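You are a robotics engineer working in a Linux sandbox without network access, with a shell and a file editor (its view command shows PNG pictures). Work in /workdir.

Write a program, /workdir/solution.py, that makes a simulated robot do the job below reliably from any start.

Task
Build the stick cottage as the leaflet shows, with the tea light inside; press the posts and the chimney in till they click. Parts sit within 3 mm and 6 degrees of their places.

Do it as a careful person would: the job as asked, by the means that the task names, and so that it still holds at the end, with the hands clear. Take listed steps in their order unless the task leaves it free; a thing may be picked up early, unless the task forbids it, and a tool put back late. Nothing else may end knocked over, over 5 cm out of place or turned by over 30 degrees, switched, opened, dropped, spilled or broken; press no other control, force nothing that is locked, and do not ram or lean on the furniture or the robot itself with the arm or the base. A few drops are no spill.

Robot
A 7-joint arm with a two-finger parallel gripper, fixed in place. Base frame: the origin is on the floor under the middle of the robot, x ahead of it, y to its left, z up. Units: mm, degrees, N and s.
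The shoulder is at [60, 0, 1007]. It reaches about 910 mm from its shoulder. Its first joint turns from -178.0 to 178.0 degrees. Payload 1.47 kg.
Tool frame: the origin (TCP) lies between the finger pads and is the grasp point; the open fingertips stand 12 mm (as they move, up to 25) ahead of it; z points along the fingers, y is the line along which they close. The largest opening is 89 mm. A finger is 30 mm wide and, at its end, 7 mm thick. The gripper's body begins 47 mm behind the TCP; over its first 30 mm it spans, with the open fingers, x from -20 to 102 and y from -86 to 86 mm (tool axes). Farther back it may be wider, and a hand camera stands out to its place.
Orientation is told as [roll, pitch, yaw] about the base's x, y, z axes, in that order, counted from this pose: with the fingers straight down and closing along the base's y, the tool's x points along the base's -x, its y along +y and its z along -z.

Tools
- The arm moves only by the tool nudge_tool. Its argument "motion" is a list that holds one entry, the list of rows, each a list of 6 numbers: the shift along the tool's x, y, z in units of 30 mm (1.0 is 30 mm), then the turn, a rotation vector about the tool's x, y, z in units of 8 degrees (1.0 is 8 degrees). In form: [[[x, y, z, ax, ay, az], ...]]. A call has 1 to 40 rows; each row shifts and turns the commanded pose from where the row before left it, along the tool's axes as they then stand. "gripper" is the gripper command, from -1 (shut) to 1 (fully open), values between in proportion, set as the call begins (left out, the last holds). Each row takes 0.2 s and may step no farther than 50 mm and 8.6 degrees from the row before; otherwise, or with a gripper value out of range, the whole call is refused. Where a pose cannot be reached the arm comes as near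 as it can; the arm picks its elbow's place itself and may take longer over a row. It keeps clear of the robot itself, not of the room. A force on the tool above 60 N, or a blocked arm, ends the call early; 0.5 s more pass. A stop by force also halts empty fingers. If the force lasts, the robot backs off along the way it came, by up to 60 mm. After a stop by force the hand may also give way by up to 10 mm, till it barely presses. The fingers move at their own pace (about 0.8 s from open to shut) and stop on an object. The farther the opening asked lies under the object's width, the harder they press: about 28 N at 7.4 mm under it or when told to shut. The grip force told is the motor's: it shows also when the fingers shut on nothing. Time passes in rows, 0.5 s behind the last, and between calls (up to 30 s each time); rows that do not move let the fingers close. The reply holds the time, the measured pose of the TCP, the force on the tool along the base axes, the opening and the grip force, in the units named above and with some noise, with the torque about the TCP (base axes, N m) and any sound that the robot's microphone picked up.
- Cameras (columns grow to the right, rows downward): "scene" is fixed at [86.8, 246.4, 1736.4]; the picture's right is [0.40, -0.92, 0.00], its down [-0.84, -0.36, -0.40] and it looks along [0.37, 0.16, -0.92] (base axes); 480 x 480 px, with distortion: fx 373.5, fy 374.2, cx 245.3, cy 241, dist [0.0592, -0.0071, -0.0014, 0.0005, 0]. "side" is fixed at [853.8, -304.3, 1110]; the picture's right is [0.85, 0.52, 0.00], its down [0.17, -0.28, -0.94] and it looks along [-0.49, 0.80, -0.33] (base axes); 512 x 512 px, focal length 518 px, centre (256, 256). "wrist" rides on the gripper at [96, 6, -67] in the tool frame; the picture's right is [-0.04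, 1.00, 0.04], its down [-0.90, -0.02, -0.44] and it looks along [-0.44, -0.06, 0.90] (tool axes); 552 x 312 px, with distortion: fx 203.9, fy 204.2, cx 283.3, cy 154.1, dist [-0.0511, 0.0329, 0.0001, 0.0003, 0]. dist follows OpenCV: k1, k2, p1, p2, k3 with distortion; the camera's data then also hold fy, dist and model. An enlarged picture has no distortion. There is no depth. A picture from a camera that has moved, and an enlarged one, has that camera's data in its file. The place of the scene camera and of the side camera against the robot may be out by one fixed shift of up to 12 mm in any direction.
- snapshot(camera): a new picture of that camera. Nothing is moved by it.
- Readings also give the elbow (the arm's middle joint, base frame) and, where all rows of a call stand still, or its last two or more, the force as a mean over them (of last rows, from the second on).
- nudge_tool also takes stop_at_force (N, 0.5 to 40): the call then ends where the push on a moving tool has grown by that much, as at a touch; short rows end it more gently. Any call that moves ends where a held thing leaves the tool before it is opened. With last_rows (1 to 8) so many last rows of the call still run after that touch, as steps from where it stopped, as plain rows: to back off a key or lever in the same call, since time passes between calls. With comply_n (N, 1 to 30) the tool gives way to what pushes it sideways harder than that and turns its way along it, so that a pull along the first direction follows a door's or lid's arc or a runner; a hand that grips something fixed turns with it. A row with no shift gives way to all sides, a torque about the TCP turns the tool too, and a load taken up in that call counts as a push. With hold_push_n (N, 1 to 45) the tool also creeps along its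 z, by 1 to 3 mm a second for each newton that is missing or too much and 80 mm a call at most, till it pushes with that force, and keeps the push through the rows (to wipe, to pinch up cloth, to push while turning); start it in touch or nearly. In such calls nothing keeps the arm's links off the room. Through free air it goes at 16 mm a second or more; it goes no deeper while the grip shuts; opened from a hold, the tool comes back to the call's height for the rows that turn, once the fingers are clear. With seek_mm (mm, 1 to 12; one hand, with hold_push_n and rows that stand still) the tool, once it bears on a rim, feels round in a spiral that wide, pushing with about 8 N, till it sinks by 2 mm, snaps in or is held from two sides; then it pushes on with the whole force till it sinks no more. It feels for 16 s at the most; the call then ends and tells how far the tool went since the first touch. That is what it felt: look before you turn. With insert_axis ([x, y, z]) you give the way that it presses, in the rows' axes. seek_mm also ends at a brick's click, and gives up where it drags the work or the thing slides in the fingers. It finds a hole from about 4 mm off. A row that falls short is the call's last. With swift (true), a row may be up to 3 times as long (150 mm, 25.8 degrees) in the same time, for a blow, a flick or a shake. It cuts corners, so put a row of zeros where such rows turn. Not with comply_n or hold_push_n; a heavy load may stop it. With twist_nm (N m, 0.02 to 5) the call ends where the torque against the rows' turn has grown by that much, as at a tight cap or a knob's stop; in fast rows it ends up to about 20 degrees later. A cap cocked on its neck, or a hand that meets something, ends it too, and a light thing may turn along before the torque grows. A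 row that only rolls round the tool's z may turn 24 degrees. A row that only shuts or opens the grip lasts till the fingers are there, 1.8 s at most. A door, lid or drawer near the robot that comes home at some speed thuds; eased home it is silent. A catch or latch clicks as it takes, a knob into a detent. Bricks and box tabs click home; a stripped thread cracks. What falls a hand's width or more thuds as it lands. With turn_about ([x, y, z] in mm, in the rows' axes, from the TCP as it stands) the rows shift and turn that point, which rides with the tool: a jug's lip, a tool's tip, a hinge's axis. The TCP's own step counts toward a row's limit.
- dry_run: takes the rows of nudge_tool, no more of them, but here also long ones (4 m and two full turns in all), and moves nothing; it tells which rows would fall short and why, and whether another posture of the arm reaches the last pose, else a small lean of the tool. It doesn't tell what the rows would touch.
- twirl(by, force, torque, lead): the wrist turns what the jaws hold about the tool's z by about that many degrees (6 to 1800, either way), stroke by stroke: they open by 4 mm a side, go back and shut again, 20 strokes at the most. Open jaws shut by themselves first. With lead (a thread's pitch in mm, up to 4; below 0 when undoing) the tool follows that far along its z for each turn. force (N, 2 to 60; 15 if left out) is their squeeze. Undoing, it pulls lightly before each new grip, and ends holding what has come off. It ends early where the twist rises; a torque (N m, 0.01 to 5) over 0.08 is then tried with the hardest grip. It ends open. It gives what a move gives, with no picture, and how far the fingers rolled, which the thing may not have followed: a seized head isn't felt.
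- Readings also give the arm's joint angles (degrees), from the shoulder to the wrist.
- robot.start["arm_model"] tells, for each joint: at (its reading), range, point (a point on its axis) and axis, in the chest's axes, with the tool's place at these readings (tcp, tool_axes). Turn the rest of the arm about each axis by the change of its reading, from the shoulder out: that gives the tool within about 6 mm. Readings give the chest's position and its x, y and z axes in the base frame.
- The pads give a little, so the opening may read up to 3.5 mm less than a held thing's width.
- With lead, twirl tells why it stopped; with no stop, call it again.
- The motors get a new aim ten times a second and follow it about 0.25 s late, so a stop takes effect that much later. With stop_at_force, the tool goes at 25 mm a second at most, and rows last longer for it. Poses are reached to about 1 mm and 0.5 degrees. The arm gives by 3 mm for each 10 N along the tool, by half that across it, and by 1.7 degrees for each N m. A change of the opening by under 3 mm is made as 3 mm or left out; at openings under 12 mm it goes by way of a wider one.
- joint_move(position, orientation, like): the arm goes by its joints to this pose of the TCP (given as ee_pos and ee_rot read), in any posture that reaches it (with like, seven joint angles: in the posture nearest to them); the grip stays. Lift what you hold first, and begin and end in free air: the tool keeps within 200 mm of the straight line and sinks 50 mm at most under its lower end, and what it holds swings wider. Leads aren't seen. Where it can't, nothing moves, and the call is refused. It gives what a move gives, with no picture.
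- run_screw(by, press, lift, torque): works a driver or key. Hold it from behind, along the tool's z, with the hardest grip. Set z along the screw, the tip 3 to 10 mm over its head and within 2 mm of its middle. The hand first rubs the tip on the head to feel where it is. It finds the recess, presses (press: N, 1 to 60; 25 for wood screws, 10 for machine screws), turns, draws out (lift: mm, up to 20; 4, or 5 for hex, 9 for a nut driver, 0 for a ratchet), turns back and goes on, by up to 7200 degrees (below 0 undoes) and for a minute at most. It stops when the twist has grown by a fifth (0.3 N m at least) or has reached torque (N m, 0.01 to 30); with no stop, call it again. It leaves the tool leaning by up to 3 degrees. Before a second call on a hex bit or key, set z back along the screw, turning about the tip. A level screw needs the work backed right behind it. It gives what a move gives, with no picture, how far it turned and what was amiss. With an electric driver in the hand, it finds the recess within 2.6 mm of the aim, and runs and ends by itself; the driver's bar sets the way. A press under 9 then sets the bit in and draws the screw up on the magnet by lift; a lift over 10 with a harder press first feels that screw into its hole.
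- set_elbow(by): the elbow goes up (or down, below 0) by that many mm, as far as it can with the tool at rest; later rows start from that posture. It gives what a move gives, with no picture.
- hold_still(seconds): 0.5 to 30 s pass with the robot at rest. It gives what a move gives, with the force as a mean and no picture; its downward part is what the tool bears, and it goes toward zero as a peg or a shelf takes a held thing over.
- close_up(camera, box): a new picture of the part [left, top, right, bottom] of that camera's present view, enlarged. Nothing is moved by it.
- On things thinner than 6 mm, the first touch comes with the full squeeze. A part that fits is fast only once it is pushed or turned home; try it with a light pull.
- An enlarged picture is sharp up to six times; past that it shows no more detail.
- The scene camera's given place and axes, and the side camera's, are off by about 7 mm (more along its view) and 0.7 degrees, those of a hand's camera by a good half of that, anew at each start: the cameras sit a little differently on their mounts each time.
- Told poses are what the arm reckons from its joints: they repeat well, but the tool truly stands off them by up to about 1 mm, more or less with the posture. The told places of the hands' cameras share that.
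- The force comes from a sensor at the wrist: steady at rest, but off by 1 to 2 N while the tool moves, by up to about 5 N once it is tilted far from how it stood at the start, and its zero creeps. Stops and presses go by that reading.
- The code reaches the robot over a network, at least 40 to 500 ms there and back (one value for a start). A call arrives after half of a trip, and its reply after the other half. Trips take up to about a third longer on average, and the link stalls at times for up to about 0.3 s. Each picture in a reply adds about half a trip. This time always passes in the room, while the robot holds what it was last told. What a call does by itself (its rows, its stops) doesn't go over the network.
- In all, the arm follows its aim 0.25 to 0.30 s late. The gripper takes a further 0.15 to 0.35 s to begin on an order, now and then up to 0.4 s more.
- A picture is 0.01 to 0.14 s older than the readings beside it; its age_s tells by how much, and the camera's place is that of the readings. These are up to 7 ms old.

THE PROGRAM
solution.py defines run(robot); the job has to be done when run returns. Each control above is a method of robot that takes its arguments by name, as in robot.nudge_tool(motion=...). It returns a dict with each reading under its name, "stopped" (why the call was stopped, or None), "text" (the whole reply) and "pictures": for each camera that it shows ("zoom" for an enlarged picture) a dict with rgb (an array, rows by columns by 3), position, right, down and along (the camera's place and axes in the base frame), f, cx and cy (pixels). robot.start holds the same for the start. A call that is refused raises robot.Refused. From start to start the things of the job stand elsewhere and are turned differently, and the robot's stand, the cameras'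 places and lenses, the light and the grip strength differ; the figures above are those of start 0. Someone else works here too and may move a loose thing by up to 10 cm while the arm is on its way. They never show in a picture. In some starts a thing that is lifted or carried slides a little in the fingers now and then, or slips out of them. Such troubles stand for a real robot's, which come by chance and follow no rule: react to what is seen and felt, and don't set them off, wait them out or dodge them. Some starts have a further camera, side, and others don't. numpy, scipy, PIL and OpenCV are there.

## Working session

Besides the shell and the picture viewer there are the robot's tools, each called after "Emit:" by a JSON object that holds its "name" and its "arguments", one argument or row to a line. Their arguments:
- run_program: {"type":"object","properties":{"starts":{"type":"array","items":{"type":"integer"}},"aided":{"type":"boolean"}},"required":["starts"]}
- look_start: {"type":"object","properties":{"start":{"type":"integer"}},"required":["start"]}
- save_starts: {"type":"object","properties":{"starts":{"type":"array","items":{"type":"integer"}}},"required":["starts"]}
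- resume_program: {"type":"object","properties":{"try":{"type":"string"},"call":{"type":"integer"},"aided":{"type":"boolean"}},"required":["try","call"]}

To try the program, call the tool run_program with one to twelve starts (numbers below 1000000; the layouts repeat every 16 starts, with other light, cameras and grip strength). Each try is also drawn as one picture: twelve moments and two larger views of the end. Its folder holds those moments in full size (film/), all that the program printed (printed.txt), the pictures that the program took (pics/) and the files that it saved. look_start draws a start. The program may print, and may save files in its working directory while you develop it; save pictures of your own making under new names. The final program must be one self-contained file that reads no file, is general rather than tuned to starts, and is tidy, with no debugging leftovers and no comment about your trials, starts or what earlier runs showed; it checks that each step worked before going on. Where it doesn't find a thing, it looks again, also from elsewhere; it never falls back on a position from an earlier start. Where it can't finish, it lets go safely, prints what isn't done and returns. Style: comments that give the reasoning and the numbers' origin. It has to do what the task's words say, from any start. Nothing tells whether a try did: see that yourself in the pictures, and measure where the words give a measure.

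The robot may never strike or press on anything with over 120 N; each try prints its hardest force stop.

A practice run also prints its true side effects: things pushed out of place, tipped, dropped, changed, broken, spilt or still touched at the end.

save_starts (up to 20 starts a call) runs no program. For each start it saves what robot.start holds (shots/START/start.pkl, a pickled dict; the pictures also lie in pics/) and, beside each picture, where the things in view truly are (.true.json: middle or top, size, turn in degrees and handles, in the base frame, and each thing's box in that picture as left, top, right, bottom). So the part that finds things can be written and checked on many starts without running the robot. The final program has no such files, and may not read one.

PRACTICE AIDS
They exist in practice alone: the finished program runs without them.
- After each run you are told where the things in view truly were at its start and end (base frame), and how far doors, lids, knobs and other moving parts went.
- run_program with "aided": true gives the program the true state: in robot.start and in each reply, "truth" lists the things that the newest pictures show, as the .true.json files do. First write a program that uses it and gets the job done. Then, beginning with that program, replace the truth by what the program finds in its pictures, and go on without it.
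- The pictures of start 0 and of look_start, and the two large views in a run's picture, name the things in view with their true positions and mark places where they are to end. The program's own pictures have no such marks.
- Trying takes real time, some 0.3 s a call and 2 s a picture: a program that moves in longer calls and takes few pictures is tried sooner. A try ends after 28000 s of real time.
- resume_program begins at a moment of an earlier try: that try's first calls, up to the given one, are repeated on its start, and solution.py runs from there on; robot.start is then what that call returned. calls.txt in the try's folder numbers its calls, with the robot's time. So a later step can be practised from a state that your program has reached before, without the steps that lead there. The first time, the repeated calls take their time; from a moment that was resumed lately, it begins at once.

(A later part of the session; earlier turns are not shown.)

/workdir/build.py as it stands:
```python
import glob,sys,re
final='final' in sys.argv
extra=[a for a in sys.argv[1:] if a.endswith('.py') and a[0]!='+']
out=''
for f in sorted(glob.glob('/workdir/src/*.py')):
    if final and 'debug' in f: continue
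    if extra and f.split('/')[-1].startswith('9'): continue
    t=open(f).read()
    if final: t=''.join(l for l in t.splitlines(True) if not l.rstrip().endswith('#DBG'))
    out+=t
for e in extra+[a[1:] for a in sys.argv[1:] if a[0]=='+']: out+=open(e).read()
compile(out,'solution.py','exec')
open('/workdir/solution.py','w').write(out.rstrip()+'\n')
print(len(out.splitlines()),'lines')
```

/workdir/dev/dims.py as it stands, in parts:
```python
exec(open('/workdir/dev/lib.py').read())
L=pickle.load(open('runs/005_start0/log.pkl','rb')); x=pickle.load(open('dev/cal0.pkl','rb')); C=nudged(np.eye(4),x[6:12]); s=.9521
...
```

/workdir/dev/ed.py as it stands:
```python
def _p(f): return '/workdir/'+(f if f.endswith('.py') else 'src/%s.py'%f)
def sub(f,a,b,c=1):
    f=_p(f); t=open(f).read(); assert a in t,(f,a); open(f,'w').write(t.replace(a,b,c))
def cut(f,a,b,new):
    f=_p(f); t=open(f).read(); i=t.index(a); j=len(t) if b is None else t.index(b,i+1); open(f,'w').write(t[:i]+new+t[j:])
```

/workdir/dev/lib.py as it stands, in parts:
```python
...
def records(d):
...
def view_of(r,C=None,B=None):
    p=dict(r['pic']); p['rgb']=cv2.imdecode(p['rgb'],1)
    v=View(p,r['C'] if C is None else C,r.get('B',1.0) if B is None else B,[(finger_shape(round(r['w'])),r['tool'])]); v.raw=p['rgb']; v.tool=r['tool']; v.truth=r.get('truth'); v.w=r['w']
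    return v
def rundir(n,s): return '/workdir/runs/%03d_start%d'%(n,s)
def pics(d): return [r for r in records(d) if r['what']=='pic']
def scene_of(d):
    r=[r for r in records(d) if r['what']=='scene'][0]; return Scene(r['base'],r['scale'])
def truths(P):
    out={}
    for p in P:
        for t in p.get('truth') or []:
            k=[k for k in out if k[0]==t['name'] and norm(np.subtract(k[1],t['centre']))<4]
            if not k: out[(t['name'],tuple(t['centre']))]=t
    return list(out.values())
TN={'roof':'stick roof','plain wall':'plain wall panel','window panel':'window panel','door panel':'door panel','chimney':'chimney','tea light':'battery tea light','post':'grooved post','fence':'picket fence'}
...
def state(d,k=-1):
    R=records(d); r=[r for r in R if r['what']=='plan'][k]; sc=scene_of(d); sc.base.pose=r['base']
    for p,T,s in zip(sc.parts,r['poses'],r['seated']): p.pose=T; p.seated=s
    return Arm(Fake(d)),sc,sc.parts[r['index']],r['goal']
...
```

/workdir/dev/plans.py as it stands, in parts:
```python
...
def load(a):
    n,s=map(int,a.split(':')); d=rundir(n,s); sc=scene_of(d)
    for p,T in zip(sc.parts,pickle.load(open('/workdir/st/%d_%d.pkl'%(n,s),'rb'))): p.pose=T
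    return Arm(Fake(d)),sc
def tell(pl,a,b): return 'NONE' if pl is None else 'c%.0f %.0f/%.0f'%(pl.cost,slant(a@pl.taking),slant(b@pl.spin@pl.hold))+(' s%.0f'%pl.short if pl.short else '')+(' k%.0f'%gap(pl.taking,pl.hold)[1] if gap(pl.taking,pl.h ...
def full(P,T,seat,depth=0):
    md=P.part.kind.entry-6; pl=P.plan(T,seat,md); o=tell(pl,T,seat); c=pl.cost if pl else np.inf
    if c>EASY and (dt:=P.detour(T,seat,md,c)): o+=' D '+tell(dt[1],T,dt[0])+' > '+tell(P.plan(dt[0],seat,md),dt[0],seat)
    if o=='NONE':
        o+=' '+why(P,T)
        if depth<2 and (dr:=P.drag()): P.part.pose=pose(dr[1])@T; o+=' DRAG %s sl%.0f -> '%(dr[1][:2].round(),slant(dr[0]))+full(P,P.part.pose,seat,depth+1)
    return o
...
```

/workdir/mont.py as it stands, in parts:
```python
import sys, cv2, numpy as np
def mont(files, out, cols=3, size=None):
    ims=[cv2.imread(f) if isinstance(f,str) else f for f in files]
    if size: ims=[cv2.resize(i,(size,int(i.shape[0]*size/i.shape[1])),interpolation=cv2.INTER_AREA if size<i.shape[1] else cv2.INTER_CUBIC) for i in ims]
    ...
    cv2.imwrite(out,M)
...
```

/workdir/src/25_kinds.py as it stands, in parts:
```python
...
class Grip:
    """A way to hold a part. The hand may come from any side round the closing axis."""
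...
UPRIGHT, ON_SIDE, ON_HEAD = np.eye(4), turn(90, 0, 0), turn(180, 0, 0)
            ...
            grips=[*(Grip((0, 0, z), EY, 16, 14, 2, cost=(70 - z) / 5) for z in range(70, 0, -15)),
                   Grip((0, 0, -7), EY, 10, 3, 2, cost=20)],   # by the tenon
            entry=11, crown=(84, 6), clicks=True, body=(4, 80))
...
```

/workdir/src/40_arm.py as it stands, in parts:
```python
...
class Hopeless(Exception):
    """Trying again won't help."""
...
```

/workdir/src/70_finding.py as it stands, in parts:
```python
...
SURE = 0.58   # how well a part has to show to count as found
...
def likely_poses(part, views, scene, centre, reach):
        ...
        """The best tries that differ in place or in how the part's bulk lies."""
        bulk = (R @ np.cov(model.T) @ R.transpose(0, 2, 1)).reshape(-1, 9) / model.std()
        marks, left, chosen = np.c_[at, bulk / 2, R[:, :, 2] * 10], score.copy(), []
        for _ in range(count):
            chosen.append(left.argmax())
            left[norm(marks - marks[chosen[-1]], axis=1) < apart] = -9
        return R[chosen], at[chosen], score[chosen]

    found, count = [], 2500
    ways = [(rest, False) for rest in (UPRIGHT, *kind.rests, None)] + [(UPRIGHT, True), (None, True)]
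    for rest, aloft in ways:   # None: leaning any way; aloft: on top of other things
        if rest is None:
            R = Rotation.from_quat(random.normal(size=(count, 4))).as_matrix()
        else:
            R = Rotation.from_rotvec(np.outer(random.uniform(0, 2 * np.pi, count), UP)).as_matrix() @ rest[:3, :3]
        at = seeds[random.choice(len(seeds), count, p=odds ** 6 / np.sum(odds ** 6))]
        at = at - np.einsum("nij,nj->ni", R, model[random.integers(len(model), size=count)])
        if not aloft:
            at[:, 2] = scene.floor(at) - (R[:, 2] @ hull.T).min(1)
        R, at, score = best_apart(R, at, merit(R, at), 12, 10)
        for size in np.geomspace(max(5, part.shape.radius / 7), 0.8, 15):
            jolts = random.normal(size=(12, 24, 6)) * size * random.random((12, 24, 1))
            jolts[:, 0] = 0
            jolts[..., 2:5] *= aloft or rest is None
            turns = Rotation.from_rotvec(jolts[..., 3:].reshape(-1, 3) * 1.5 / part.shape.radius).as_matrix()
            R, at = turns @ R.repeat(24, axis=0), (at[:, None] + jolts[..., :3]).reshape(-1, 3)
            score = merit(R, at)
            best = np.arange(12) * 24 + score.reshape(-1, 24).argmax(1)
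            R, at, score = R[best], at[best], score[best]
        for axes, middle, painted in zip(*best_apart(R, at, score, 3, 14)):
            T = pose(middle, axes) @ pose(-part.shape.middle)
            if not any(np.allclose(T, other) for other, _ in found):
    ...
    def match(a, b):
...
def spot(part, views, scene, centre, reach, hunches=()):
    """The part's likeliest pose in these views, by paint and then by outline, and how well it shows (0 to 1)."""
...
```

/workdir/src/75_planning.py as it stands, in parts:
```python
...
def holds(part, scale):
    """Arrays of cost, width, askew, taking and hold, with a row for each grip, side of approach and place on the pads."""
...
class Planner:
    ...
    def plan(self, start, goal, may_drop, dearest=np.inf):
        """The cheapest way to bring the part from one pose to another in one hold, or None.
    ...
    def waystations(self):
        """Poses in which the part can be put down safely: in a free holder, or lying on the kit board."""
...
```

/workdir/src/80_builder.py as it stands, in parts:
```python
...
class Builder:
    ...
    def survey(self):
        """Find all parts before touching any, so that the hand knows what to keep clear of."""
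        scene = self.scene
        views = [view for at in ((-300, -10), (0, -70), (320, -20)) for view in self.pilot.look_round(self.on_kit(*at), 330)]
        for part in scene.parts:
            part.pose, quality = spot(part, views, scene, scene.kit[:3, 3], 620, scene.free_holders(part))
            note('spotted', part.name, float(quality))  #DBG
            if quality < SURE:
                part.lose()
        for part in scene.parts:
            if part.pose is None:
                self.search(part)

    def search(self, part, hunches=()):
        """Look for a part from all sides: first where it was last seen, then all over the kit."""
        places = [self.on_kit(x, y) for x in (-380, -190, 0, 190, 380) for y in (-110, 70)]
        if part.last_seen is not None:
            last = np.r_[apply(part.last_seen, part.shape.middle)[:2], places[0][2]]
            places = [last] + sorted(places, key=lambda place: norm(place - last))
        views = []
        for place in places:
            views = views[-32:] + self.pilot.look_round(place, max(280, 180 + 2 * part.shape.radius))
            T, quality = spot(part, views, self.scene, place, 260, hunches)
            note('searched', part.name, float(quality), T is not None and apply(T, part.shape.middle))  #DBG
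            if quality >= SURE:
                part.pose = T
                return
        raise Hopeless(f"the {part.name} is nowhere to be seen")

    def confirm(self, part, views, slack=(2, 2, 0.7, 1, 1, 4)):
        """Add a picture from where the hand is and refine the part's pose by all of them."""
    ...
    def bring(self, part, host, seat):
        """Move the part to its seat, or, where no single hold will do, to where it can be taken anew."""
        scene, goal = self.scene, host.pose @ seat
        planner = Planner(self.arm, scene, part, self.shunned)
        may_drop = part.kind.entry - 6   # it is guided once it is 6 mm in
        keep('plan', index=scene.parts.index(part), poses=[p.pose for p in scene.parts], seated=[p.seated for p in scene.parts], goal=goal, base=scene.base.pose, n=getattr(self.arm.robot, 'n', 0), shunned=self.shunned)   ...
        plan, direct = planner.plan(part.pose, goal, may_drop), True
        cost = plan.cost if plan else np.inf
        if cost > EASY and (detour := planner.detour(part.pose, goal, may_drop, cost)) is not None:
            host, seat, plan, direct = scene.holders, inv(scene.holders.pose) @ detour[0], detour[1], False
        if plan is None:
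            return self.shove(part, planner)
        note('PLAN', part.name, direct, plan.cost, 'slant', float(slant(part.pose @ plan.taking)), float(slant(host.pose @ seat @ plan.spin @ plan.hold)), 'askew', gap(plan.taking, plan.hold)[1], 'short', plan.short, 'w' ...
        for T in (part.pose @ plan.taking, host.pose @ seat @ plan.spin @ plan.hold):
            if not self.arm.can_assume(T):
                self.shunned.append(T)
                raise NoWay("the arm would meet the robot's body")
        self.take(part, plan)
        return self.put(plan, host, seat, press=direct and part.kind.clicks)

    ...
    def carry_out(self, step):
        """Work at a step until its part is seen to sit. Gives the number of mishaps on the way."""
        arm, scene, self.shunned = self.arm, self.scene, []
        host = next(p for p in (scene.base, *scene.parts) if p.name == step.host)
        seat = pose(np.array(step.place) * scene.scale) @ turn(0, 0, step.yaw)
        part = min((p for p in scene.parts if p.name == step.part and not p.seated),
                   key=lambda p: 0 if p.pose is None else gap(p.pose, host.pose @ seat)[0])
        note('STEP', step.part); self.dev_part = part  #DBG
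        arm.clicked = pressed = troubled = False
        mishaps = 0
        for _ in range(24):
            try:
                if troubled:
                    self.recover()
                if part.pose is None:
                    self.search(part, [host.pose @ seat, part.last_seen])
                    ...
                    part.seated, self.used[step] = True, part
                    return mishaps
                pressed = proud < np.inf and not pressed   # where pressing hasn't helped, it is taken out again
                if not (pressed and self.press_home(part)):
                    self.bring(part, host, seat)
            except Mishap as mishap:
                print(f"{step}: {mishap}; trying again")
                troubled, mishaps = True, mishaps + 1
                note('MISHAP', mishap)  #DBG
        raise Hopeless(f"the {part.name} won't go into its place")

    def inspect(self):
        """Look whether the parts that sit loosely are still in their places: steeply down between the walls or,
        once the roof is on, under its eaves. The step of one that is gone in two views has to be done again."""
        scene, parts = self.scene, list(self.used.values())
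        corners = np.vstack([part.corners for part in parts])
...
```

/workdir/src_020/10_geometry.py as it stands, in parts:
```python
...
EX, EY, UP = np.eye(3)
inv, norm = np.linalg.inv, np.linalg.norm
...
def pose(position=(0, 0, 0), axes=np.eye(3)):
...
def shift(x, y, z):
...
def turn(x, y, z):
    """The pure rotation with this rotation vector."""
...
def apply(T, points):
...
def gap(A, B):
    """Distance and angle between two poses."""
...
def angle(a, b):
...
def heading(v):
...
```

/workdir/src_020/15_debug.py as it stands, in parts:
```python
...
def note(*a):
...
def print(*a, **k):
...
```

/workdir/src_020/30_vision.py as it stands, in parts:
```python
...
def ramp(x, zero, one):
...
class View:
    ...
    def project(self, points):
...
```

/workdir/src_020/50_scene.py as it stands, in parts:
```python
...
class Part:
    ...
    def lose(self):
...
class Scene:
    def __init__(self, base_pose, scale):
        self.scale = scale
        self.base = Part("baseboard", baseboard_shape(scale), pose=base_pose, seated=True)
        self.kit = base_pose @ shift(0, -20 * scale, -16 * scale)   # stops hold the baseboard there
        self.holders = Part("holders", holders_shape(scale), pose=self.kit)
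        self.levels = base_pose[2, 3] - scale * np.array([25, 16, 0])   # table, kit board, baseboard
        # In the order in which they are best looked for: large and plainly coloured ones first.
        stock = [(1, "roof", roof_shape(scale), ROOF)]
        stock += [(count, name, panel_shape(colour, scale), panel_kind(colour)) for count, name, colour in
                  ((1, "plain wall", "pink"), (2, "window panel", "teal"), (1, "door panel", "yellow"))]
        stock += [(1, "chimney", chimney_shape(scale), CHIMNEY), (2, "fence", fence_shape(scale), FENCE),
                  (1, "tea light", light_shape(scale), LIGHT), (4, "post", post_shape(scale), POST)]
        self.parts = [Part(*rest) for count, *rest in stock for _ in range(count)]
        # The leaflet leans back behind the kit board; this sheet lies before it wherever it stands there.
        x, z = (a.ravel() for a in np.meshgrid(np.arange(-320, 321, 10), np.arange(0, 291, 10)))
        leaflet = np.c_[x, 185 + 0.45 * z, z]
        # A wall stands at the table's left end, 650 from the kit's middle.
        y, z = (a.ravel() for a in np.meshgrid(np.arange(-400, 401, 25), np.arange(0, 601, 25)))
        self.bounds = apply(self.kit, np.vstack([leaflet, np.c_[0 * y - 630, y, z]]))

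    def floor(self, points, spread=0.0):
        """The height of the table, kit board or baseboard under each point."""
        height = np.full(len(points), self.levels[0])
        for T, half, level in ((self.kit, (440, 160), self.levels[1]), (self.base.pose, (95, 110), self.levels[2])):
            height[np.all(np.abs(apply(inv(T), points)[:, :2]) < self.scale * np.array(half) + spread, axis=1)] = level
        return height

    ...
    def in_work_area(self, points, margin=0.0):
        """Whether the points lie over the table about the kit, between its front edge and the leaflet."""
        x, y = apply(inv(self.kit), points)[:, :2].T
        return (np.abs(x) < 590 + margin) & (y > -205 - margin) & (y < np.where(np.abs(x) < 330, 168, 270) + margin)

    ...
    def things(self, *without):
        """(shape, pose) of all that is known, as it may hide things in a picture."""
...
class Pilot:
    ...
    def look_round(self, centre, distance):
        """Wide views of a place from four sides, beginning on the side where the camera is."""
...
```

View /workdir/v/show.png

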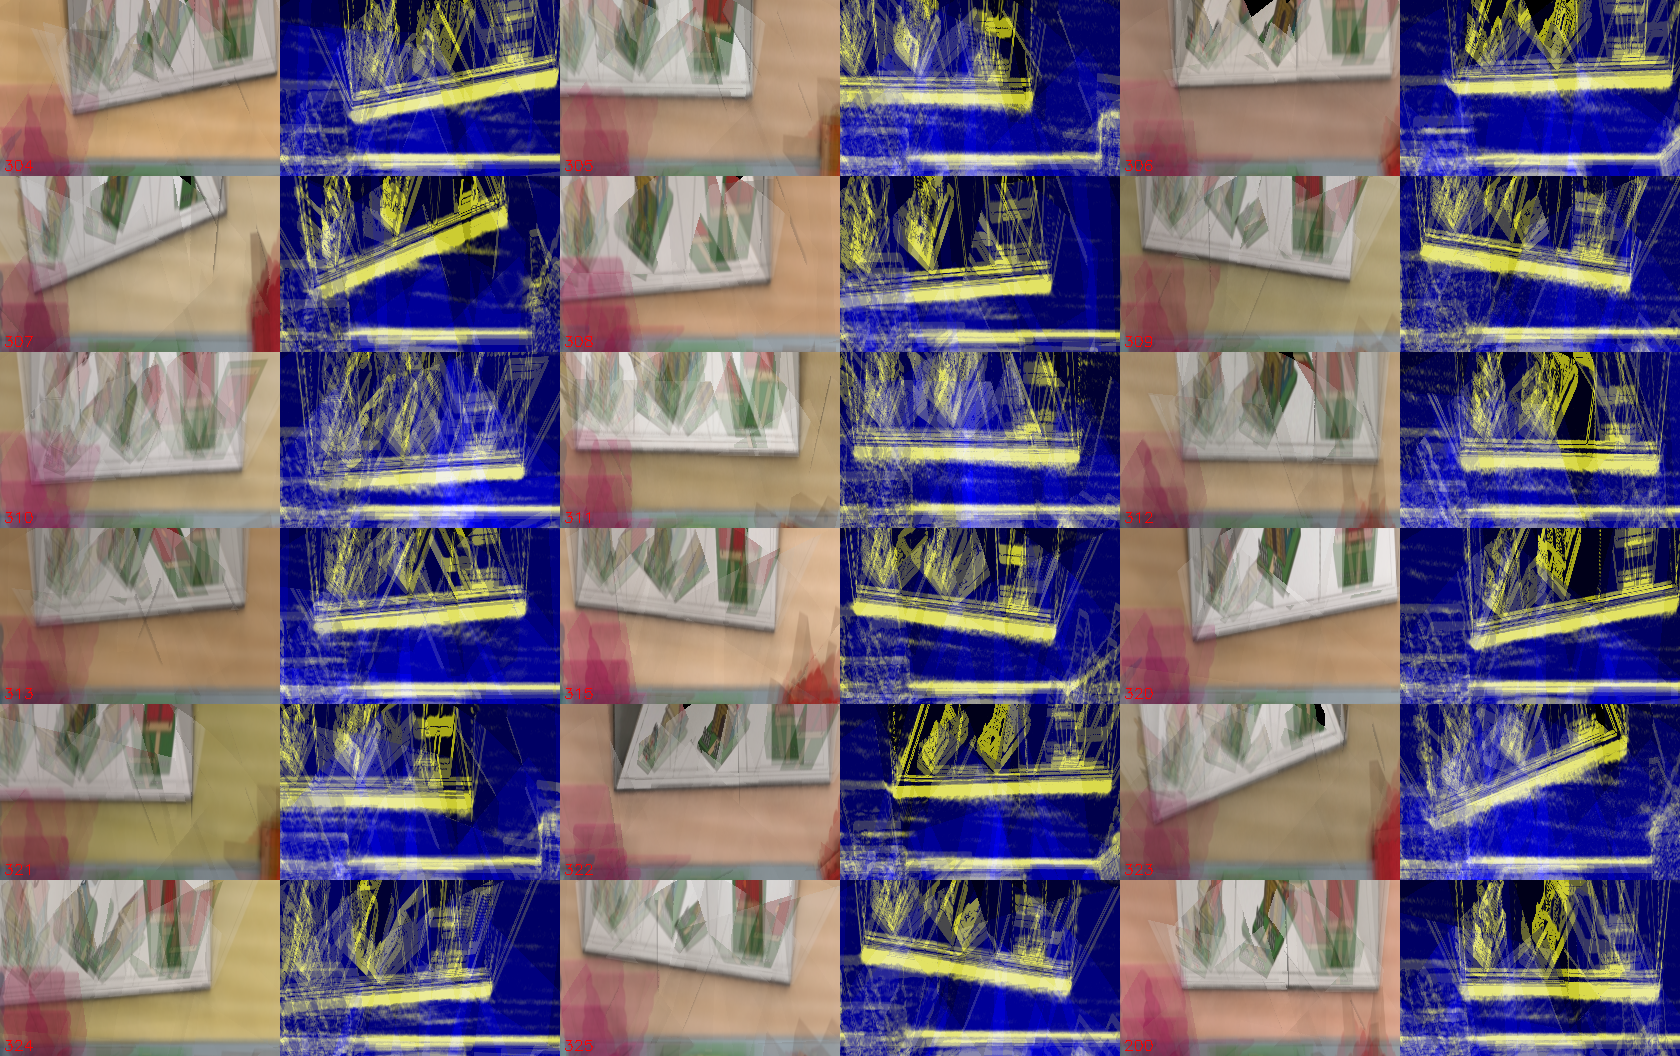

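```bash
cd /workdir && export OMP_NUM_THREADS=1 OPENBLAS_NUM_THREADS=1 && python3 - <<'E'
import sys; sys.path.insert(0,'dev')
from ed import *
cut('50_scene',"        # The leaflet leans back behind the kit board;","    def floor(","""        # The line on which the leaflet stands. Until that is seen, it is taken to be right behind the kit board.
        self.leaflet = self.kit @ shift(0, 178, 0)

    @property
    def bounds(self):
        \"\"\"Points on the leaflet, which leans back by 35 degrees, and before the wall at the table's left end.\"\"\"
        x, z = (a.ravel() for a in np.meshgrid(np.arange(-320, 321, 8), np.arange(-8, 291, 8)))
        y, height = (a.ravel() for a in np.meshgrid(np.arange(-400, 401, 25), np.arange(0, 601, 25)))
        return np.vstack([apply(self.leaflet, np.c_[x, 5 + 0.6 * z, z]), apply(self.kit, np.c_[0 * y - 630, y, height])])

""")
sub('50_scene',"""        return (np.abs(x) < 590 + margin) & (y > -205 - margin) & (y < np.where(np.abs(x) < 330, 168, 270) + margin)""",
"""        behind = np.where(np.abs(x) < 330, apply(inv(self.leaflet), points)[:, 1] + 8, y - 270)
        return np.maximum.reduce([np.abs(x) - 590, -205 - y, behind]) < margin""")
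open('src/60_setup.py','a').write('''def find_leaflet(views, scene):
    """Laid on the table's level, all views show an edge along the leaflet's foot: the nearest such line is taken."""
    yaws, depths = np.arange(-20, 21), np.arange(172, 300, 2)
    yaw, y, x = np.meshgrid(np.radians(yaws), depths, np.arange(-120, 121, 12), indexing="ij")
    lines = np.stack([x, y + x * np.tan(yaw), 0 * x - 9 * scene.scale], axis=-1)
    lines, edges, counts = apply(scene.kit, lines), 0, 0.5
    for view in views:
        pixels = view.project(lines)
        rgb = view.rgb(np.vstack(pixels)).reshape(lines.shape)
        seen = (view.holds(pixels, 8) & (norm(lines - view.eye, axis=-1) < 650))[:, 2:]
        edges = edges + seen * ramp(norm(rgb[:, 2:] - rgb[:, :-2], axis=-1) / (rgb[:, 2:].max(-1) + 30), 0.03, 0.1)
        counts = counts + seen
    strength = np.mean(edges / counts, axis=2)
    best = np.sum(strength ** 6, axis=1).argmax()
    note('leaflet', yaws[best], depths[np.argmax(strength[best] > 0.5)], float(strength[best].max()))  #DBG
    if strength[best].max() > 0.6:
        scene.leaflet = scene.kit @ shift(0, depths[np.argmax(strength[best] > 0.5)], 0) @ turn(0, 0, yaws[best])


''')
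sub('80_builder',"""        for part in scene.parts:
            part.pose, quality = spot(""","""        find_leaflet(views, scene)
        for part in scene.parts:
            part.pose, quality = spot(""")
E
cat > dev/leaf2.py <<'E'
import sys; sys.path.insert(0,'/workdir/dev')
import lib
from lib import *
out=[]
lib.note=lambda *a: out.append(a)
for d in sorted(glob.glob('/workdir/runs/0*'))[int(sys.argv[1])::2]:
    try: R=records(d)
    except Exception: continue
    P=[r for r in R if r['what']=='pic']; sc=scene_of(d); k=[r for r in R if r['what']=='scene'][0]['at']
    V=[view_of(p) for p in P[k:k+48]]; t0=time.time(); find_leaflet(V,sc); t0=time.time()-t0
    t=[t for t in truths(P[:k+48]) if t['name']=='leaflet'][0]
    yaw=(t['yaw']-heading(sc.kit[:3,0])+90)%180-90
    L=sc.kit@pose(apply(inv(sc.kit),t['centre']))@turn(0,0,yaw); s=np.array(t['size'])/2
    c=apply(inv(sc.leaflet)@L,[[-s[0],-s[1],0],[s[0],-s[1],0]])[:,1]
    pickle.dump(sc.leaflet,open(d+'/leaflet.pkl','wb'))
    print('%s %.2f %.0f %.0f|'%(d[-3:],out[-1][3],*c),end='',flush=True)
print(t0)
E
(python3 dev/leaf2.py 0 > /tmp/a.txt 2>&1 & python3 dev/leaf2.py 1 > /tmp/b.txt 2>&1; wait; cat /tmp/a.txt /tmp/b.txt)
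```

```text
rt0 0.84 5 8|t11 0.90 9 9|t14 0.90 7 8|rt2 0.88 5 8|rt4 0.88 2 9|rt7 0.92 7 8|100 0.88 7 6|102 0.91 9 4|105 0.88 5 7|108 0.92 8 5|t98 0.90 9 11|101 0.84 12 6|104 0.88 7 7|t98 0.89 9 11|200 0.81 7 7|202 0.86 8 11|204 0.91 8 6|206 0.89 9 2|208 0.90 9 6|210 0.92 9 11|207 0.90 7 7|209 0.82 5 12|300 0.91 8 6|302 0.93 7 8|304 0.85 7 10|306 0.90 4 7|308 0.87 2 9|310 0.92 11 7|312 0.86 4 11|315 0.89 6 7|321 0.74 2 10|323 0.90 11 9|325 0.83 8 9|0.34584832191467285
rt1 0.82 2 9|t13 0.89 11 8|t15 0.89 6 6|rt3 0.74 5 10|rt6 0.93 11 6|rt9 0.87 8 5|101 0.85 12 6|104 0.87 7 7|107 0.80 9 9|109 0.89 7 13|t99 0.86 5 10|102 0.90 9 4|109 0.89 7 13|t99 0.85 9 7|201 0.76 5 8|203 0.87 4 5|205 0.92 8 7|207 0.89 5 5|209 0.84 -1 14|211 0.83 5 10|208 0.86 7 10|211 0.85 5 10|301 0.91 11 9|303 0.89 6 7|305 0.84 2 9|307 0.80 8 6|309 0.84 12 6|311 0.92 9 11|313 0.88 9 4|320 0.89 6 3|322 0.83 5 6|324 0.91 3 9|0.3442072868347168
```

```bash
cd /workdir && export OMP_NUM_THREADS=1 OPENBLAS_NUM_THREADS=1 && python3 - <<'E'
import sys; sys.path.insert(0,'dev')
from ed import *
sub('50_scene',"np.arange(-320, 321, 8), np.arange(-8, 291, 8)","np.arange(-320, 321, 10), np.arange(-8, 291, 10)")
cut('80_builder',"        part = min((p for p in scene.parts if p.name == step.part","        note('STEP'","""        part, *spares = sorted((p for p in scene.parts if p.name == step.part and not p.seated),
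                               key=lambda p: 0 if p.pose is None else gap(p.pose, host.pose @ seat)[0])
""")
sub('80_builder',"""                note('MISHAP', mishap)  #DBG
""","""                note('MISHAP', mishap)  #DBG
            except Hopeless:
                if not spares:
                    raise
                part, *spares = spares   # once the others of its kind are gone, this one may lie open
                note('MISHAP sibling')  #DBG
""")
sub('80_builder',"shunned=self.shunned)  #DBG","shunned=self.shunned, leaflet=scene.leaflet)  #DBG")
cut('dev/lib.py',"def scene_of(d):","def truths(","""def scene_of(d):
    R=records(d); r=[r for r in R if r['what']=='scene'][0]; sc=Scene(r['base'],r['scale'])
    if os.path.exists(d+'/leaflet.pkl'): sc.leaflet=pickle.load(open(d+'/leaflet.pkl','rb'))
    for r in R:
        if 'leaflet' in r: sc.leaflet=r['leaflet']
    return sc
""")
E
python3 build.py; (python3 dev/refind.py 21:324 21:320 19:303 > /tmp/a.txt 2>&1 &  python3 dev/refind.py 21:323 19:302 21:321 21:322 > /tmp/b.txt 2>&1; wait; cat /tmp/a.txt /tmp/b.txt); cat dev/plans.py dev/mc.py
```

```text
2187 lines
21:324 . po@96 0.76>0.89 . po@179 0.41>0.81
21:320 po@78 0.48>0.85 . po@126 0.81>0.88
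19:303 . . . . . te@194 0.69>0.76 . . wi@257 0.76>0.83 . wi@291 0.80>0.90 wi@307 0.79>0.90
21:323 po@78 0.35>0.84
19:302 . po@94 0.78>0.86 . . . . . . . . ro@336 0.70>0.36 ch@358 0.84>0.00 unseen
21:321 . . . . . . . . ro@319 0.69>0.31 BAD(70 t123/46) . . .
21:322 . . . pl@184 0.79>0.78 BAD(4 t90/90) . . . . . .
import sys; sys.path.insert(0,'/workdir/dev')
from lib import *
def seats(sc):
    s=sc.scale; B=lambda x,y,z=0,yaw=0: sc.base.pose@shift(x*s,y*s,z*s)@turn(0,0,yaw)
    return [('post',B(*a)) for a in SOCKETS]+[('tea light',B(0,28,-8)),('plain wall',B(0,88)),('window panel',B(60,28,0,90)),('window panel',B(-60,28,0,90)),('door panel',B(0,-32)),('roof',B(0,28,83.5)),('chimney',B(0,28,154))]+[('fence',B(*a,-12)) for a in SLOTS]
def load(a):
    n,s=map(int,a.split(':')); d=rundir(n,s); sc=scene_of(d)
    for p,T in zip(sc.parts,pickle.load(open('/workdir/st/%d_%d.pkl'%(n,s),'rb'))): p.pose=T
    return Arm(Fake(d)),sc
def tell(pl,a,b): return 'NONE' if pl is None else 'c%.0f %.0f/%.0f'%(pl.cost,slant(a@pl.taking),slant(b@pl.spin@pl.hold))+(' s%.0f'%pl.short if pl.short else '')+(' k%.0f'%gap(pl.taking,pl.hold)[1] if gap(pl.taking,pl.hold)[1]>1 else '')+(' END' if pl.width>50 else '')
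def full(P,T,seat,depth=0):
    md=P.part.kind.entry-6; pl=P.plan(T,seat,md); o=tell(pl,T,seat); c=pl.cost if pl else np.inf
    if c>EASY and (dt:=P.detour(T,seat,md,c)): o+=' D '+tell(dt[1],T,dt[0])+' > '+tell(P.plan(dt[0],seat,md),dt[0],seat)
    if o=='NONE':
        o+=' '+why(P,T)
        if depth<2 and (dr:=P.drag()): P.part.pose=pose(dr[1])@T; o+=' DRAG %s sl%.0f -> '%(dr[1][:2].round(),slant(dr[0]))+full(P,P.part.pose,seat,depth+1)
    return o
def why(P,T):
    costs,widths,askews,takings,holdings=holds(P.part,P.scene.scale); picks=(levelled(P.part,T)@P.spins)@takings[:,None]
    a=(slant(picks)<80)&(np.abs(picks[...,2,1])<.68); b=P.possible(picks,widths,80,62); idx=np.argwhere(b); idx=idx[::len(idx)//3000+1]
    c=[(i,j) for i,j in idx if P.berth(picks[i,j],widths[i],9)]; d=[(i,j) for i,j in c if room(P.part.shape.skin,holdings[i],widths[i]+8,2)>=1]
    e=[(i,j) for i,j in d[::len(d)//60+1] if P.posture(picks[i,j],holdings[i],20) is not None]
    return 'ang %d reach %d berth %d self %d post %d %s'%(a.sum(),b.sum(),len(c),len(d),len(e),sorted({(int(widths[i]),int(slant(picks[i,j])//15*15)) for i,j in e}))
if __name__=='__main__':
  for a in sys.argv[1:]:
    arm,sc=load(a); out=[]
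    for name,seat in seats(sc):
        p=min([p for p in sc.parts if p.name==name and not p.seated],key=lambda p:gap(p.pose,seat)[0]); t0=time.time(); P=Planner(arm,sc,p)
        o=full(P,p.pose,seat)
        if o[0]=='N' or int(o.split()[0][1:])>15: out.append('%s %s'%(name[:2],o)+(' %.0fs'%(time.time()-t0) if time.time()-t0>2 else ''))
        p.pose=seat; p.seated=True
    print(a,'|'.join(out),flush=True)
# planner on random lying poses: mc.py run:start name count
import sys; sys.path.insert(0,'/workdir/dev')
from plans import *
rng=np.random.default_rng(1); name=sys.argv[2]; out=[]
for a in sys.argv[1].split(','):
  arm,sc=load(a)
  for nm,seat in seats(sc):
    p=min([p for p in sc.parts if p.name==nm and not p.seated],key=lambda p:gap(p.pose,seat)[0])
    if nm==name and sum(q.name==nm and not q.seated for q in sc.parts)==1: break
    p.pose=seat; p.seated=True
  home=p.middle
  for i in range(int(sys.argv[3])):
    for _ in range(3000):
        u=rng.random(); at=home*(1-u)+seat[:3,3]*u+rng.normal(size=3)*70
        k=rng.integers(len(p.kind.rests)); T=turn(0,0,rng.uniform(0,360))@p.kind.rests[k]@pose(-p.shape.middle); T=pose(at)@T
        c=apply(T,p.shape.skin); fl=sc.floor(c)
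        if name in('chimney','fence') and np.abs(apply(inv(sc.base.pose),at)[:2]-(0,27)).max()<57: continue
        if np.ptp(fl)>0 or not sc.in_work_area(c).all(): continue
        T=raised(T,fl[0]-c[:,2].min())
        if p.shape.depth(apply(inv(T),sc.obstacles(p))).min()>0: break
    p.pose=T; t0=time.time(); P=Planner(arm,sc,p); md=p.kind.entry-6
    o=full(P,T,seat)
    print(a,apply(inv(sc.kit),p.middle)[:2].round(),'rest',k,o,'%.0fs'%(time.time()-t0),flush=True)
```

```bash
cd /workdir && export OMP_NUM_THREADS=1 OPENBLAS_NUM_THREADS=1 && python3 dev/refind.py -v -s 21:321:319 19:302:336 2>&1 | awk '{print substr($0,1,75)}' | head -90; grep -B14 "searched roof" runs/021_start321/log.txt | cut -c1-80| head -20;  grep -B6 "searched roof" runs/019_start302/log.txt | cut -c1-80 | head -12
```

```text
304 319 roof [ 10.45  60.08 -43.63] [136.59  41.53  75.23] 46
   cand roof [87. 73. 72.] 103 0.6350099975648135 0.05074339720713252
   cand roof [81. 75. 63.] 100 0.6131855949111608 0.0487650159666988
   cand roof [106.  52.  57.] 100 0.5844842480576558 0.06480362978517357
   cand roof [82. 68. 50.] 132 0.5293265406204307 0.10145323415340057
   cand roof [113.  41.  85.] 61 0.7383138877659301 0.0843334582935511
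   cand roof [108.  58.  74.] 97 0.7117697106742619 0.06534206814727819
   cand roof [120.  58.  99.] 57 0.703048231876423 0.06688676908030076
   cand roof [100.  63.  70.] 29 0.5576476678449638 0.06203837731723528
   cand roof [111.  60.  58.] 18 0.5273069529756861 0.04365573485144272
   cand roof [106.  53.  90.] 76 0.686094261440064 0.06705262291432795
   cand roof [121.  56.  86.] 63 0.6553448526771835 0.05018315803377658
   cand roof [125.  93.  77.] 37 0.6220552141150674 0.07153323890063013
   cand roof [72. 71. 36.] 135 0.5293265406204307 0.0635253138510955
   cand roof [97. 63. 61.] 132 0.5293265406204307 0.06914632149263951
   cand roof [87. 84. 51.] 133 0.5293265406204307 0.079779761661943
   cand roof [78. 50. 49.] 130 0.5293265406204307 0.10308185041175186
   cand roof [95. 64. 41.] 129 0.5293265406204307 0.08929089050484602
   cand roof [70. 71. 62.] 128 0.5293265406204307 0.16971966152442125
   cand roof [58. 76. 44.] 130 0.5293265406204307 0.1460422112182831
   cand roof [78. 69. 73.] 127 0.5293265406204307 0.14085224407779864
   cand roof [77. 85. 61.] 127 0.5293265406204307 0.1405597504202249
   cand roof [66. 54. 61.] 126 0.5293265406204307 0.17942302498373117
   cand roof [84. 64. 51.] 128 0.5293265406204307 0.08301379645854005
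   cand roof [56. 74. 72.] 127 0.5293265406204307 0.08897841579016541
   cand roof [69. 52. 60.] 123 0.5293265406204307 0.1912984035660242
   cand roof [57. 60. 65.] 59 0.5293265406204307 0.09364179587330869
21:321:319 ro@319 0.69>0.31 BAD(70 t123/46)
321 336 roof [  6.13  52.24 -43.21] [126.82  44.45  79.39] 57
   cand roof [92. 66. 77.] 101 0.5094629453252192 0.049873478845923316
   cand roof [74. 70. 76.] 102 0.49465761236522515 0.057306587223674106
   cand roof [87. 47. 62.] 98 0.4793407476466635 0.07407119332787272
   cand roof [108.  77.  95.] 70 0.6769819325378992 0.05541655667591082
   cand roof [87. 51. 95.] 56 0.6551384740524563 0.05719977120696072
   cand roof [110.  48.  79.] 60 0.6249219103047574 0.12800598790123838
   cand roof [118.  73.  88.] 41 0.49142141704850056 0.07079401710896745
   cand roof [85. 71. 84.] 68 0.6568241502974336 0.05835391385464147
   cand roof [107.  67.  94.] 61 0.6303694609491046 0.08395301095975616
   cand roof [107.  57.  97.] 84 0.6170057423438197 0.04776429017225064
   cand roof [115.  58.  84.] 61 0.6303694609491046 0.07768432481497657
   cand roof [ 99.  73. 110.] 61 0.6303694609491046 0.07026789539720354
   cand roof [116.  80.  95.] 60 0.6303694609491046 0.117973609573167
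   cand roof [103.  51.  94.] 61 0.6303694609491046 0.1308200592376555
   cand roof [121.  60.  99.] 64 0.6303694609491046 0.07800376119213728
   cand roof [92. 71. 87.] 61 0.6303694609491046 0.05836621658976221
   cand roof [117.  46.  86.] 59 0.6303694609491046 0.25347239217305995
   cand roof [ 93.  53. 104.] 61 0.6303694609491046 0.17754914032412153
   cand roof [107.  61.  97.] 60 0.6303694609491046 0.14915102517601164
   cand roof [97. 38. 97.] 60 0.6303694609491046 0.1808368471942519
   cand roof [120.  48.  95.] 62 0.6303694609491046 0.1570924070270961
   cand roof [93. 54. 88.] 58 0.6303694609491046 0.08096849196291094
   cand roof [118.  46.  86.] 59 0.6303694609491046 0.27252414573286854
   cand roof [104.  53.  84.] 120 0.6303694609491046 0.0676425814219599
19:302:336 ro@336 0.70>0.36
   cand roof [153.  49.  63.] 46 0.67 0.75
   cand roof [131.  57.  88.] 43 0.67 0.16
   cand roof [148.  69.  75.] 47 0.67 0.28
   cand roof [136.  37.  75.] 47 0.67 0.78
   cand roof [154.  48.  87.] 51 0.67 0.14
   cand roof [130.  57.  63.] 41 0.67 0.14
   cand roof [148.  37.  63.] 47 0.67 0.78
   cand roof [126.  46.  88.] 47 0.67 0.81
   cand roof [144.  57.  75.] 47 0.67 0.38
   cand roof [131.  25.  75.] 47 0.67 0.40
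   cand roof [149.  37.  87.] 50 0.67 0.23
   cand roof [126.  46.  63.] 41 0.67 0.19
   cand roof [137.  41.  75.] 47 0.67 0.78
   cand roof [127.  45.  65.] 136 0.67 0.11
searched roof 0.69 [557.25 268.24 815.64]
   cand roof [121.  28.  80.] 58 0.68 0.38
   cand roof [133.  61.  80.] 58 0.68 0.34
   cand roof [141.  39.  89.] 61 0.68 0.14
   cand roof [113.  50.  70.] 53 0.68 0.11
   cand roof [127.  45.  80.] 57 0.68 0.82
   cand roof [115.  49.  72.] 117 0.68 0.06
searched roof 0.70 [443.2  314.02 826.88]
```

View /workdir/v/show.png

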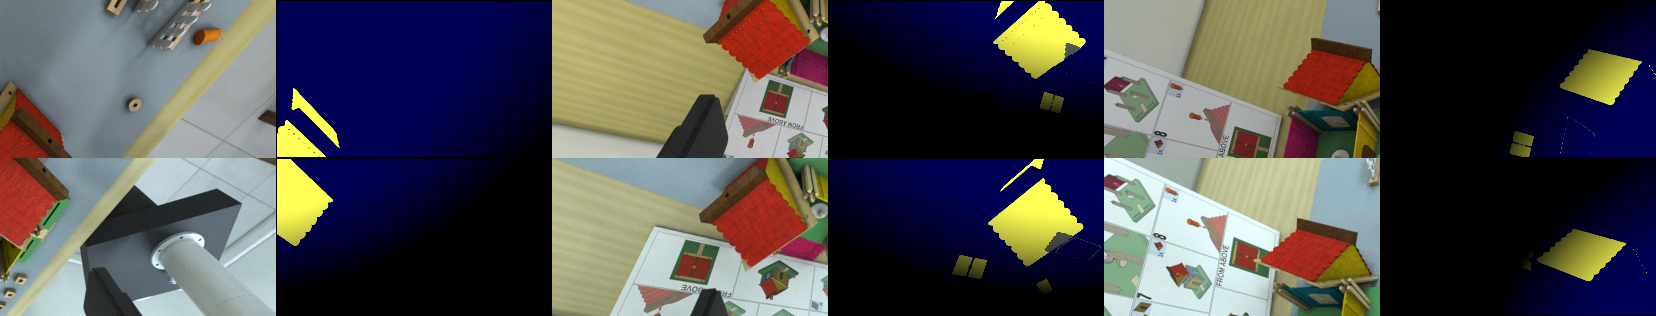

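```bash
cd /workdir && export OMP_NUM_THREADS=1 OPENBLAS_NUM_THREADS=1 && cat > dev/seeds.py <<'E'
# seeds.py run:start:pic ... success of spot over jittered centres
import sys,re; sys.path.insert(0,'/workdir/dev')
import lib
from lib import *
for a in sys.argv[1:]:
    n,s,j=map(int,a.split(':')); i=j-15; d=rundir(n,s); R=records(d); P=[r for r in R if r['what']=='pic']
    S=[r for r in R if r['what'] in('plan','hold') and r['at']<=i]; r=S[-1]; sc=scene_of(d); sc.base.pose=[r for r in S if 'base' in r][-1]['base']
    for p,T in zip(sc.parts,r['poses']): p.pose=T
    part=sc.parts[r['index']]; part.lose(); V=[view_of(p) for p in P[i:j+1]]; TT=truths(P[i:j+1])
    c=np.array([t for t in TT if t['name']==TN[part.name]][0]['centre']); out=[]; t0=time.time()
    for k in range(8):
        T,q=spot(part,V,sc,c+np.random.default_rng(k).normal(size=3)*(40,40,0),260); out.append('%.2f'%q)
    print(a,part.name,' '.join(out),'%.0fs'%((time.time()-t0)/8),flush=True)
E
grep -l "searched roof" runs/*/log.txt; python3 - <<'E'
import re,glob
for f in sorted(glob.glob('/workdir/runs/*/log.txt')):
    for l in open(f):
        m=re.match(r' +pic (\d+)',l)
        if m: n=m.group(1)
        if l.startswith('searched roof'): print(f[14:26],n,l[:20].strip())
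E
(python3 dev/seeds.py 21:321:319 > /tmp/a.txt 2>&1 &  python3 dev/seeds.py 19:302:336 > /tmp/b.txt 2>&1; wait; cat /tmp/a.txt /tmp/b.txt)
```

```text
runs/014_start0/log.txt
runs/014_start1/log.txt
runs/014_start13/log.txt
runs/016_start101/log.txt
runs/016_start102/log.txt
runs/016_start104/log.txt
runs/016_start109/log.txt
runs/016_start98/log.txt
runs/016_start99/log.txt
runs/018_start207/log.txt
runs/018_start208/log.txt
runs/018_start209/log.txt
runs/018_start211/log.txt
runs/019_start300/log.txt
runs/019_start301/log.txt
runs/019_start302/log.txt
runs/019_start303/log.txt
runs/020_start304/log.txt
runs/020_start311/log.txt
runs/021_start321/log.txt
runs/021_start322/log.txt
014_start0/l 132 searched roof 0.83 [
014_start1/l 76 searched roof 0.78 [
014_start13/ 132 searched roof 0.75 [
016_start101 226 searched roof 0.80 [
016_start102 238 searched roof 0.82 [
016_start104 226 searched roof 0.24 [
016_start104 242 searched roof 0.30 [
016_start104 258 searched roof 0.28 [
016_start104 274 searched roof 0.24 [
016_start104 290 searched roof 0.29 [
016_start104 306 searched roof 0.33 [
016_start104 322 searched roof 0.41 [
016_start104 338 searched roof 0.27 [
016_start104 354 searched roof 0.28 [
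016_start104 370 searched roof 0.26 [
016_start104 386 searched roof 0.26 [
016_start109 346 searched roof 0.78 [
016_start109 364 searched roof 0.77 [
016_start98/ 265 searched roof 0.29 [
016_start98/ 281 searched roof 0.24 [
016_start98/ 297 searched roof 0.26 [
016_start98/ 313 searched roof 0.23 [
016_start98/ 329 searched roof 0.37 [
016_start98/ 345 searched roof 0.37 [
016_start98/ 361 searched roof 0.20 [
016_start98/ 377 searched roof 0.44 [
016_start98/ 393 searched roof 0.44 [
016_start98/ 409 searched roof 0.44 [
016_start98/ 425 searched roof 0.00 [
016_start99/ 257 searched roof 0.76 [
018_start207 262 searched roof 0.77 [
018_start208 532 searched roof 0.79 [
018_start209 268 searched roof 0.73 [
018_start211 302 searched roof 0.78 [
019_start300 484 searched roof 0.24 [
019_start300 500 searched roof 0.25 [
019_start300 516 searched roof 0.26 [
019_start300 532 searched roof 0.23 [
019_start300 548 searched roof 0.47 [
019_start300 564 searched roof 0.21 [
019_start300 580 searched roof 0.64 [
019_start300 596 searched roof 0.23 [
019_start300 612 searched roof 0.23 [
019_start300 628 searched roof 0.24 [
019_start300 644 searched roof 0.22 [
019_start300 660 searched roof 0.24 [
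019_start300 676 searched roof 0.24 [
019_start300 692 searched roof 0.24 [
019_start300 708 searched roof 0.22 [
019_start300 724 searched roof 0.27 [
019_start300 740 searched roof 0.30 [
019_start300 756 searched roof 0.26 [
019_start301 306 searched roof 0.71 [
019_start302 336 searched roof 0.70 [
019_start303 439 searched roof 0.81 [
020_start304 152 searched roof 0.78 [
020_start311 152 searched roof 0.78 [
021_start321 319 searched roof 0.69 [
021_start322 274 searched roof 0.82 [
21:321:319 roof 0.24 0.68 0.31 0.70 0.31 0.31 0.72 0.68 16s
19:302:336 roof 0.19 0.68 0.68 0.71 0.70 0.21 0.70 0.70 14s
```

```bash
cd /workdir && export OMP_NUM_THREADS=1 OPENBLAS_NUM_THREADS=1 && (python3 dev/seeds.py 19:301:306 16:104:226 > /tmp/a.txt 2>&1 &  python3 dev/seeds.py 16:98:265 19:300:484 > /tmp/b.txt 2>&1; wait; cat /tmp/a.txt /tmp/b.txt)
```

```text
19:301:306 roof 0.71 0.72 0.71 0.72 0.71 0.71 0.71 0.71 8s
16:104:226 roof 0.76 0.74 0.74 0.74 0.72 0.74 0.75 0.76 13s
16:98:265 roof 0.73 0.75 0.75 0.73 0.72 0.76 0.74 0.71 9s
19:300:484 roof 0.00 0.00 0.00 0.00 0.00 0.00 0.00 0.00 1s
```

```bash
cd /workdir && export OMP_NUM_THREADS=1 OPENBLAS_NUM_THREADS=1 && python3 - <<'E'
import sys; sys.path.insert(0,'dev')
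from ed import *
cut('70_finding',"    found, count = [], 2500","        at = seeds[random.choice","""    def spun(axis):
        return Rotation.from_rotvec(np.outer(random.uniform(0, 2 * np.pi, count), axis)).as_matrix()

    # Each way: the part's axes, whether it may lean, and whether it may lie on top of other things.
    found, count = [], 2500
    anyhow = Rotation.from_quat(random.normal(size=(count, 4))).as_matrix()
    ways = [(spun(UP) @ rest[:3, :3], False, False) for rest in (UPRIGHT, *kind.rests)]
    ways += [(spun(UP) @ spun(edge), True, False) for edge in (EX, EY)]
    ways += [(anyhow, True, False), (spun(UP), True, True), (anyhow, True, True)]
    for R, leaning, aloft in ways:
""")
sub('70_finding',"*= aloft or rest is None","*= leaning")
E
(python3 dev/seeds.py 21:321:319 > /tmp/a.txt 2>&1 &  python3 dev/seeds.py 19:302:336 > /tmp/b.txt 2>&1; wait; cat /tmp/a.txt /tmp/b.txt);  python3 dev/refind.py -s 19:300:484 | tail
```

```text
21:321:319 roof 0.71 0.31 0.25 0.71 0.19 0.21 0.31 0.68 19s
19:302:336 roof 0.69 0.72 0.71 0.70 0.70 0.69 0.68 0.70 12s
19:300:484 
```

```bash
cd /workdir && export OMP_NUM_THREADS=1 OPENBLAS_NUM_THREADS=1 && python3 - <<'E'
import sys; sys.path.insert(0,'dev')
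from ed import *
cut('80_builder',"""        views = []
        for place in places:""","""        raise Hopeless(f"the {part.name} is nowhere""","""        views = []
        for number, place in enumerate(places):
            views = views[-32:] + self.pilot.look_round(place, max(280, 180 + 2 * part.shape.radius))
            T, quality = spot(part, views, self.scene, place, 260, hunches)
            note('searched', part.name, float(quality), T is not None and apply(T, part.shape.middle))  #DBG
            if quality >= SURE:
                part.pose = T
                return
            if T is not None and number in (0, 2, 4):   # something of its colour lies there, so that is the next place
                places.insert(number + 1, apply(T, part.shape.middle))
""")
E
python3 build.py; cat > dev/back.py <<'E'
# plan for the part found in a replayed search: back.py run:start:pic
import sys; sys.path.insert(0,'/workdir/dev')
from plans import *
for a in sys.argv[1:]:
    n,s,j=map(int,a.split(':')); i=j-15; d=rundir(n,s); R=records(d); P=[r for r in R if r['what']=='pic']
    k=max(m for m,r in enumerate([r for r in R if r['what']=='plan']) if r['at']<=i); arm,sc,part,goal=state(d,k)
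    part.lose(); V=[view_of(p) for p in P[i:j+1]]
    part.pose,q=spot(part,V,sc,apply(sc.kit,(-30,120,0)),260); t0=time.time()
    print(a,part.name,'%.2f'%q,apply(inv(sc.kit),part.middle).round(),full(Planner(arm,sc,part),part.pose,goal),'%.0fs'%(time.time()-t0),flush=True)
E
sed -i 's/P.drag()/P.shove()/' dev/plans.py; (python3 dev/back.py 21:324:179 21:320:78 > /tmp/a.txt 2>&1 & python3 dev/back.py 21:323:78 > /tmp/b.txt 2>&1; wait; cat /tmp/a.txt /tmp/b.txt)
```

```text
2192 lines
21:324:179 post 0.78 [-69. 185.  -1.] NONE ang 5610 reach 0 berth 0 self 0 post 0 [] DRAG [ 39. -23.] sl45 -> NONE ang 5610 reach 0 berth 0 self 0 post 0 [] DRAG [-32.  32.] sl45 -> NONE ang 5610 reach 0 berth 0 self 0 post 0 [] 35s
21:320:78 post 0.85 [-51. 164.   5.] NONE ang 5100 reach 0 berth 0 self 0 post 0 [] DRAG [ 39. -23.] sl18 -> NONE ang 5100 reach 0 berth 0 self 0 post 0 [] DRAG [ 32. -32.] sl25 -> NONE ang 5100 reach 56 berth 0 self 0 post 0 [] 12s
21:323:78 post 0.84 [-95. 199.  -1.] NONE D c33 15/15 > c37 45/45 5s
```

```bash
cd /workdir && export OMP_NUM_THREADS=1 OPENBLAS_NUM_THREADS=1 && python3 - <<'E'
import sys; sys.path.insert(0,'dev')
from ed import *
sub('25_kinds',"""                   Grip((0, 0, -7), EY, 10, 3, 2, cost=20)],   # by the tenon""","""                   *(Grip((0, 0, z), EY, 16, 1, 1, cost=30, askew=18) for z in (60, 25)),   # lying almost out of reach
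                   Grip((0, 0, -7), EY, 10, 3, 2, cost=20)],   # by the tenon""")
sub('dev/back.py',"full(Planner","norm((part.middle-arm.shoulder)[:2]).round(),round(angle(part.pose[:3,2],(part.middle-arm.shoulder)*(1,1,0))),full(Planner")
E
(python3 dev/back.py 21:324:179 > /tmp/a.txt 2>&1 & python3 dev/back.py 21:323:78 21:320:78 > /tmp/b.txt 2>&1; wait; cat /tmp/a.txt /tmp/b.txt)
```

```text
21:324:179 post 0.78 [-69. 185.  -1.] 800.0 97 NONE ang 14190 reach 104 berth 4 self 4 post 4 [(15, 15)] DRAG [ 39. -23.] sl45 -> NONE ang 14190 reach 62 berth 0 self 0 post 0 [] DRAG [-32.  32.] sl45 -> NONE ang 14190 reach 0 berth 0 self 0 post 0 [] 40s
21:323:78 post 0.84 [-95. 199.  -1.] 695.0 64 c134 33/60 k15 D c33 15/15 > c37 45/45 7s
21:320:78 post 0.85 [-51. 164.   5.] 757.0 72 NONE ang 13200 reach 320 berth 40 self 40 post 39 [(15, 0), (15, 15), (15, 30)] DRAG [ 39. -23.] sl18 -> NONE ang 13200 reach 472 berth 119 self 119 post 57 [(15, 0), (15, 15), (15, 30), (15, 45)] DRAG [ 32. -32.] sl25 -> NONE ang 13200 reach 564 berth 191 self 191 post 48 [(15, 0), (15, 15), (15, 30), (15, 45)] 25s
```

```bash
cd /workdir && export OMP_NUM_THREADS=1 OPENBLAS_NUM_THREADS=1 && cat > /tmp/t.py <<'E'
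import sys; sys.path.insert(0,'/workdir/dev')
from plans import *
n,s,j=21,320,78; i=j-15; d=rundir(n,s); R=records(d); P=[r for r in R if r['what']=='pic']
k=max(m for m,r in enumerate([r for r in R if r['what']=='plan']) if r['at']<=i); arm,sc,part,goal=state(d,k)
part.lose(); V=[view_of(p) for p in P[i:j+1]]
part.pose,q=spot(part,V,sc,apply(sc.kit,(-30,120,0)),260)
P=Planner(arm,sc,part)
print(part.pose[2,:3])
for st in P.waystations():
    print(apply(inv(sc.kit)@st,part.shape.middle).round(),tell(P.plan(st,goal,5),st,goal),tell(P.plan(part.pose,st,3),part.pose,st))
E
python3 /tmp/t.py
```

```text
[-0.97 -0.23 -0.1 ]
[-153. -110.   51.] c1 0/0 NONE
[-271. -110.   51.] c4 0/0 NONE
[-330. -110.   51.] c1 0/0 NONE
[360.  90.   8.] c79 45/45 NONE
[360.  90.   8.] c73 45/45 NONE
[360.  90.   8.] c58 30/60 NONE
[360.  90.   8.] c142 32/60 k12 NONE
[360.  90.   8.] c108 48/45 k18 NONE
[360.  90.   8.] NONE c66 10/15 k18
[360.  90.   8.] NONE c67 10/15 k18
[360.  90.   8.] NONE c65 10/15 k18
```

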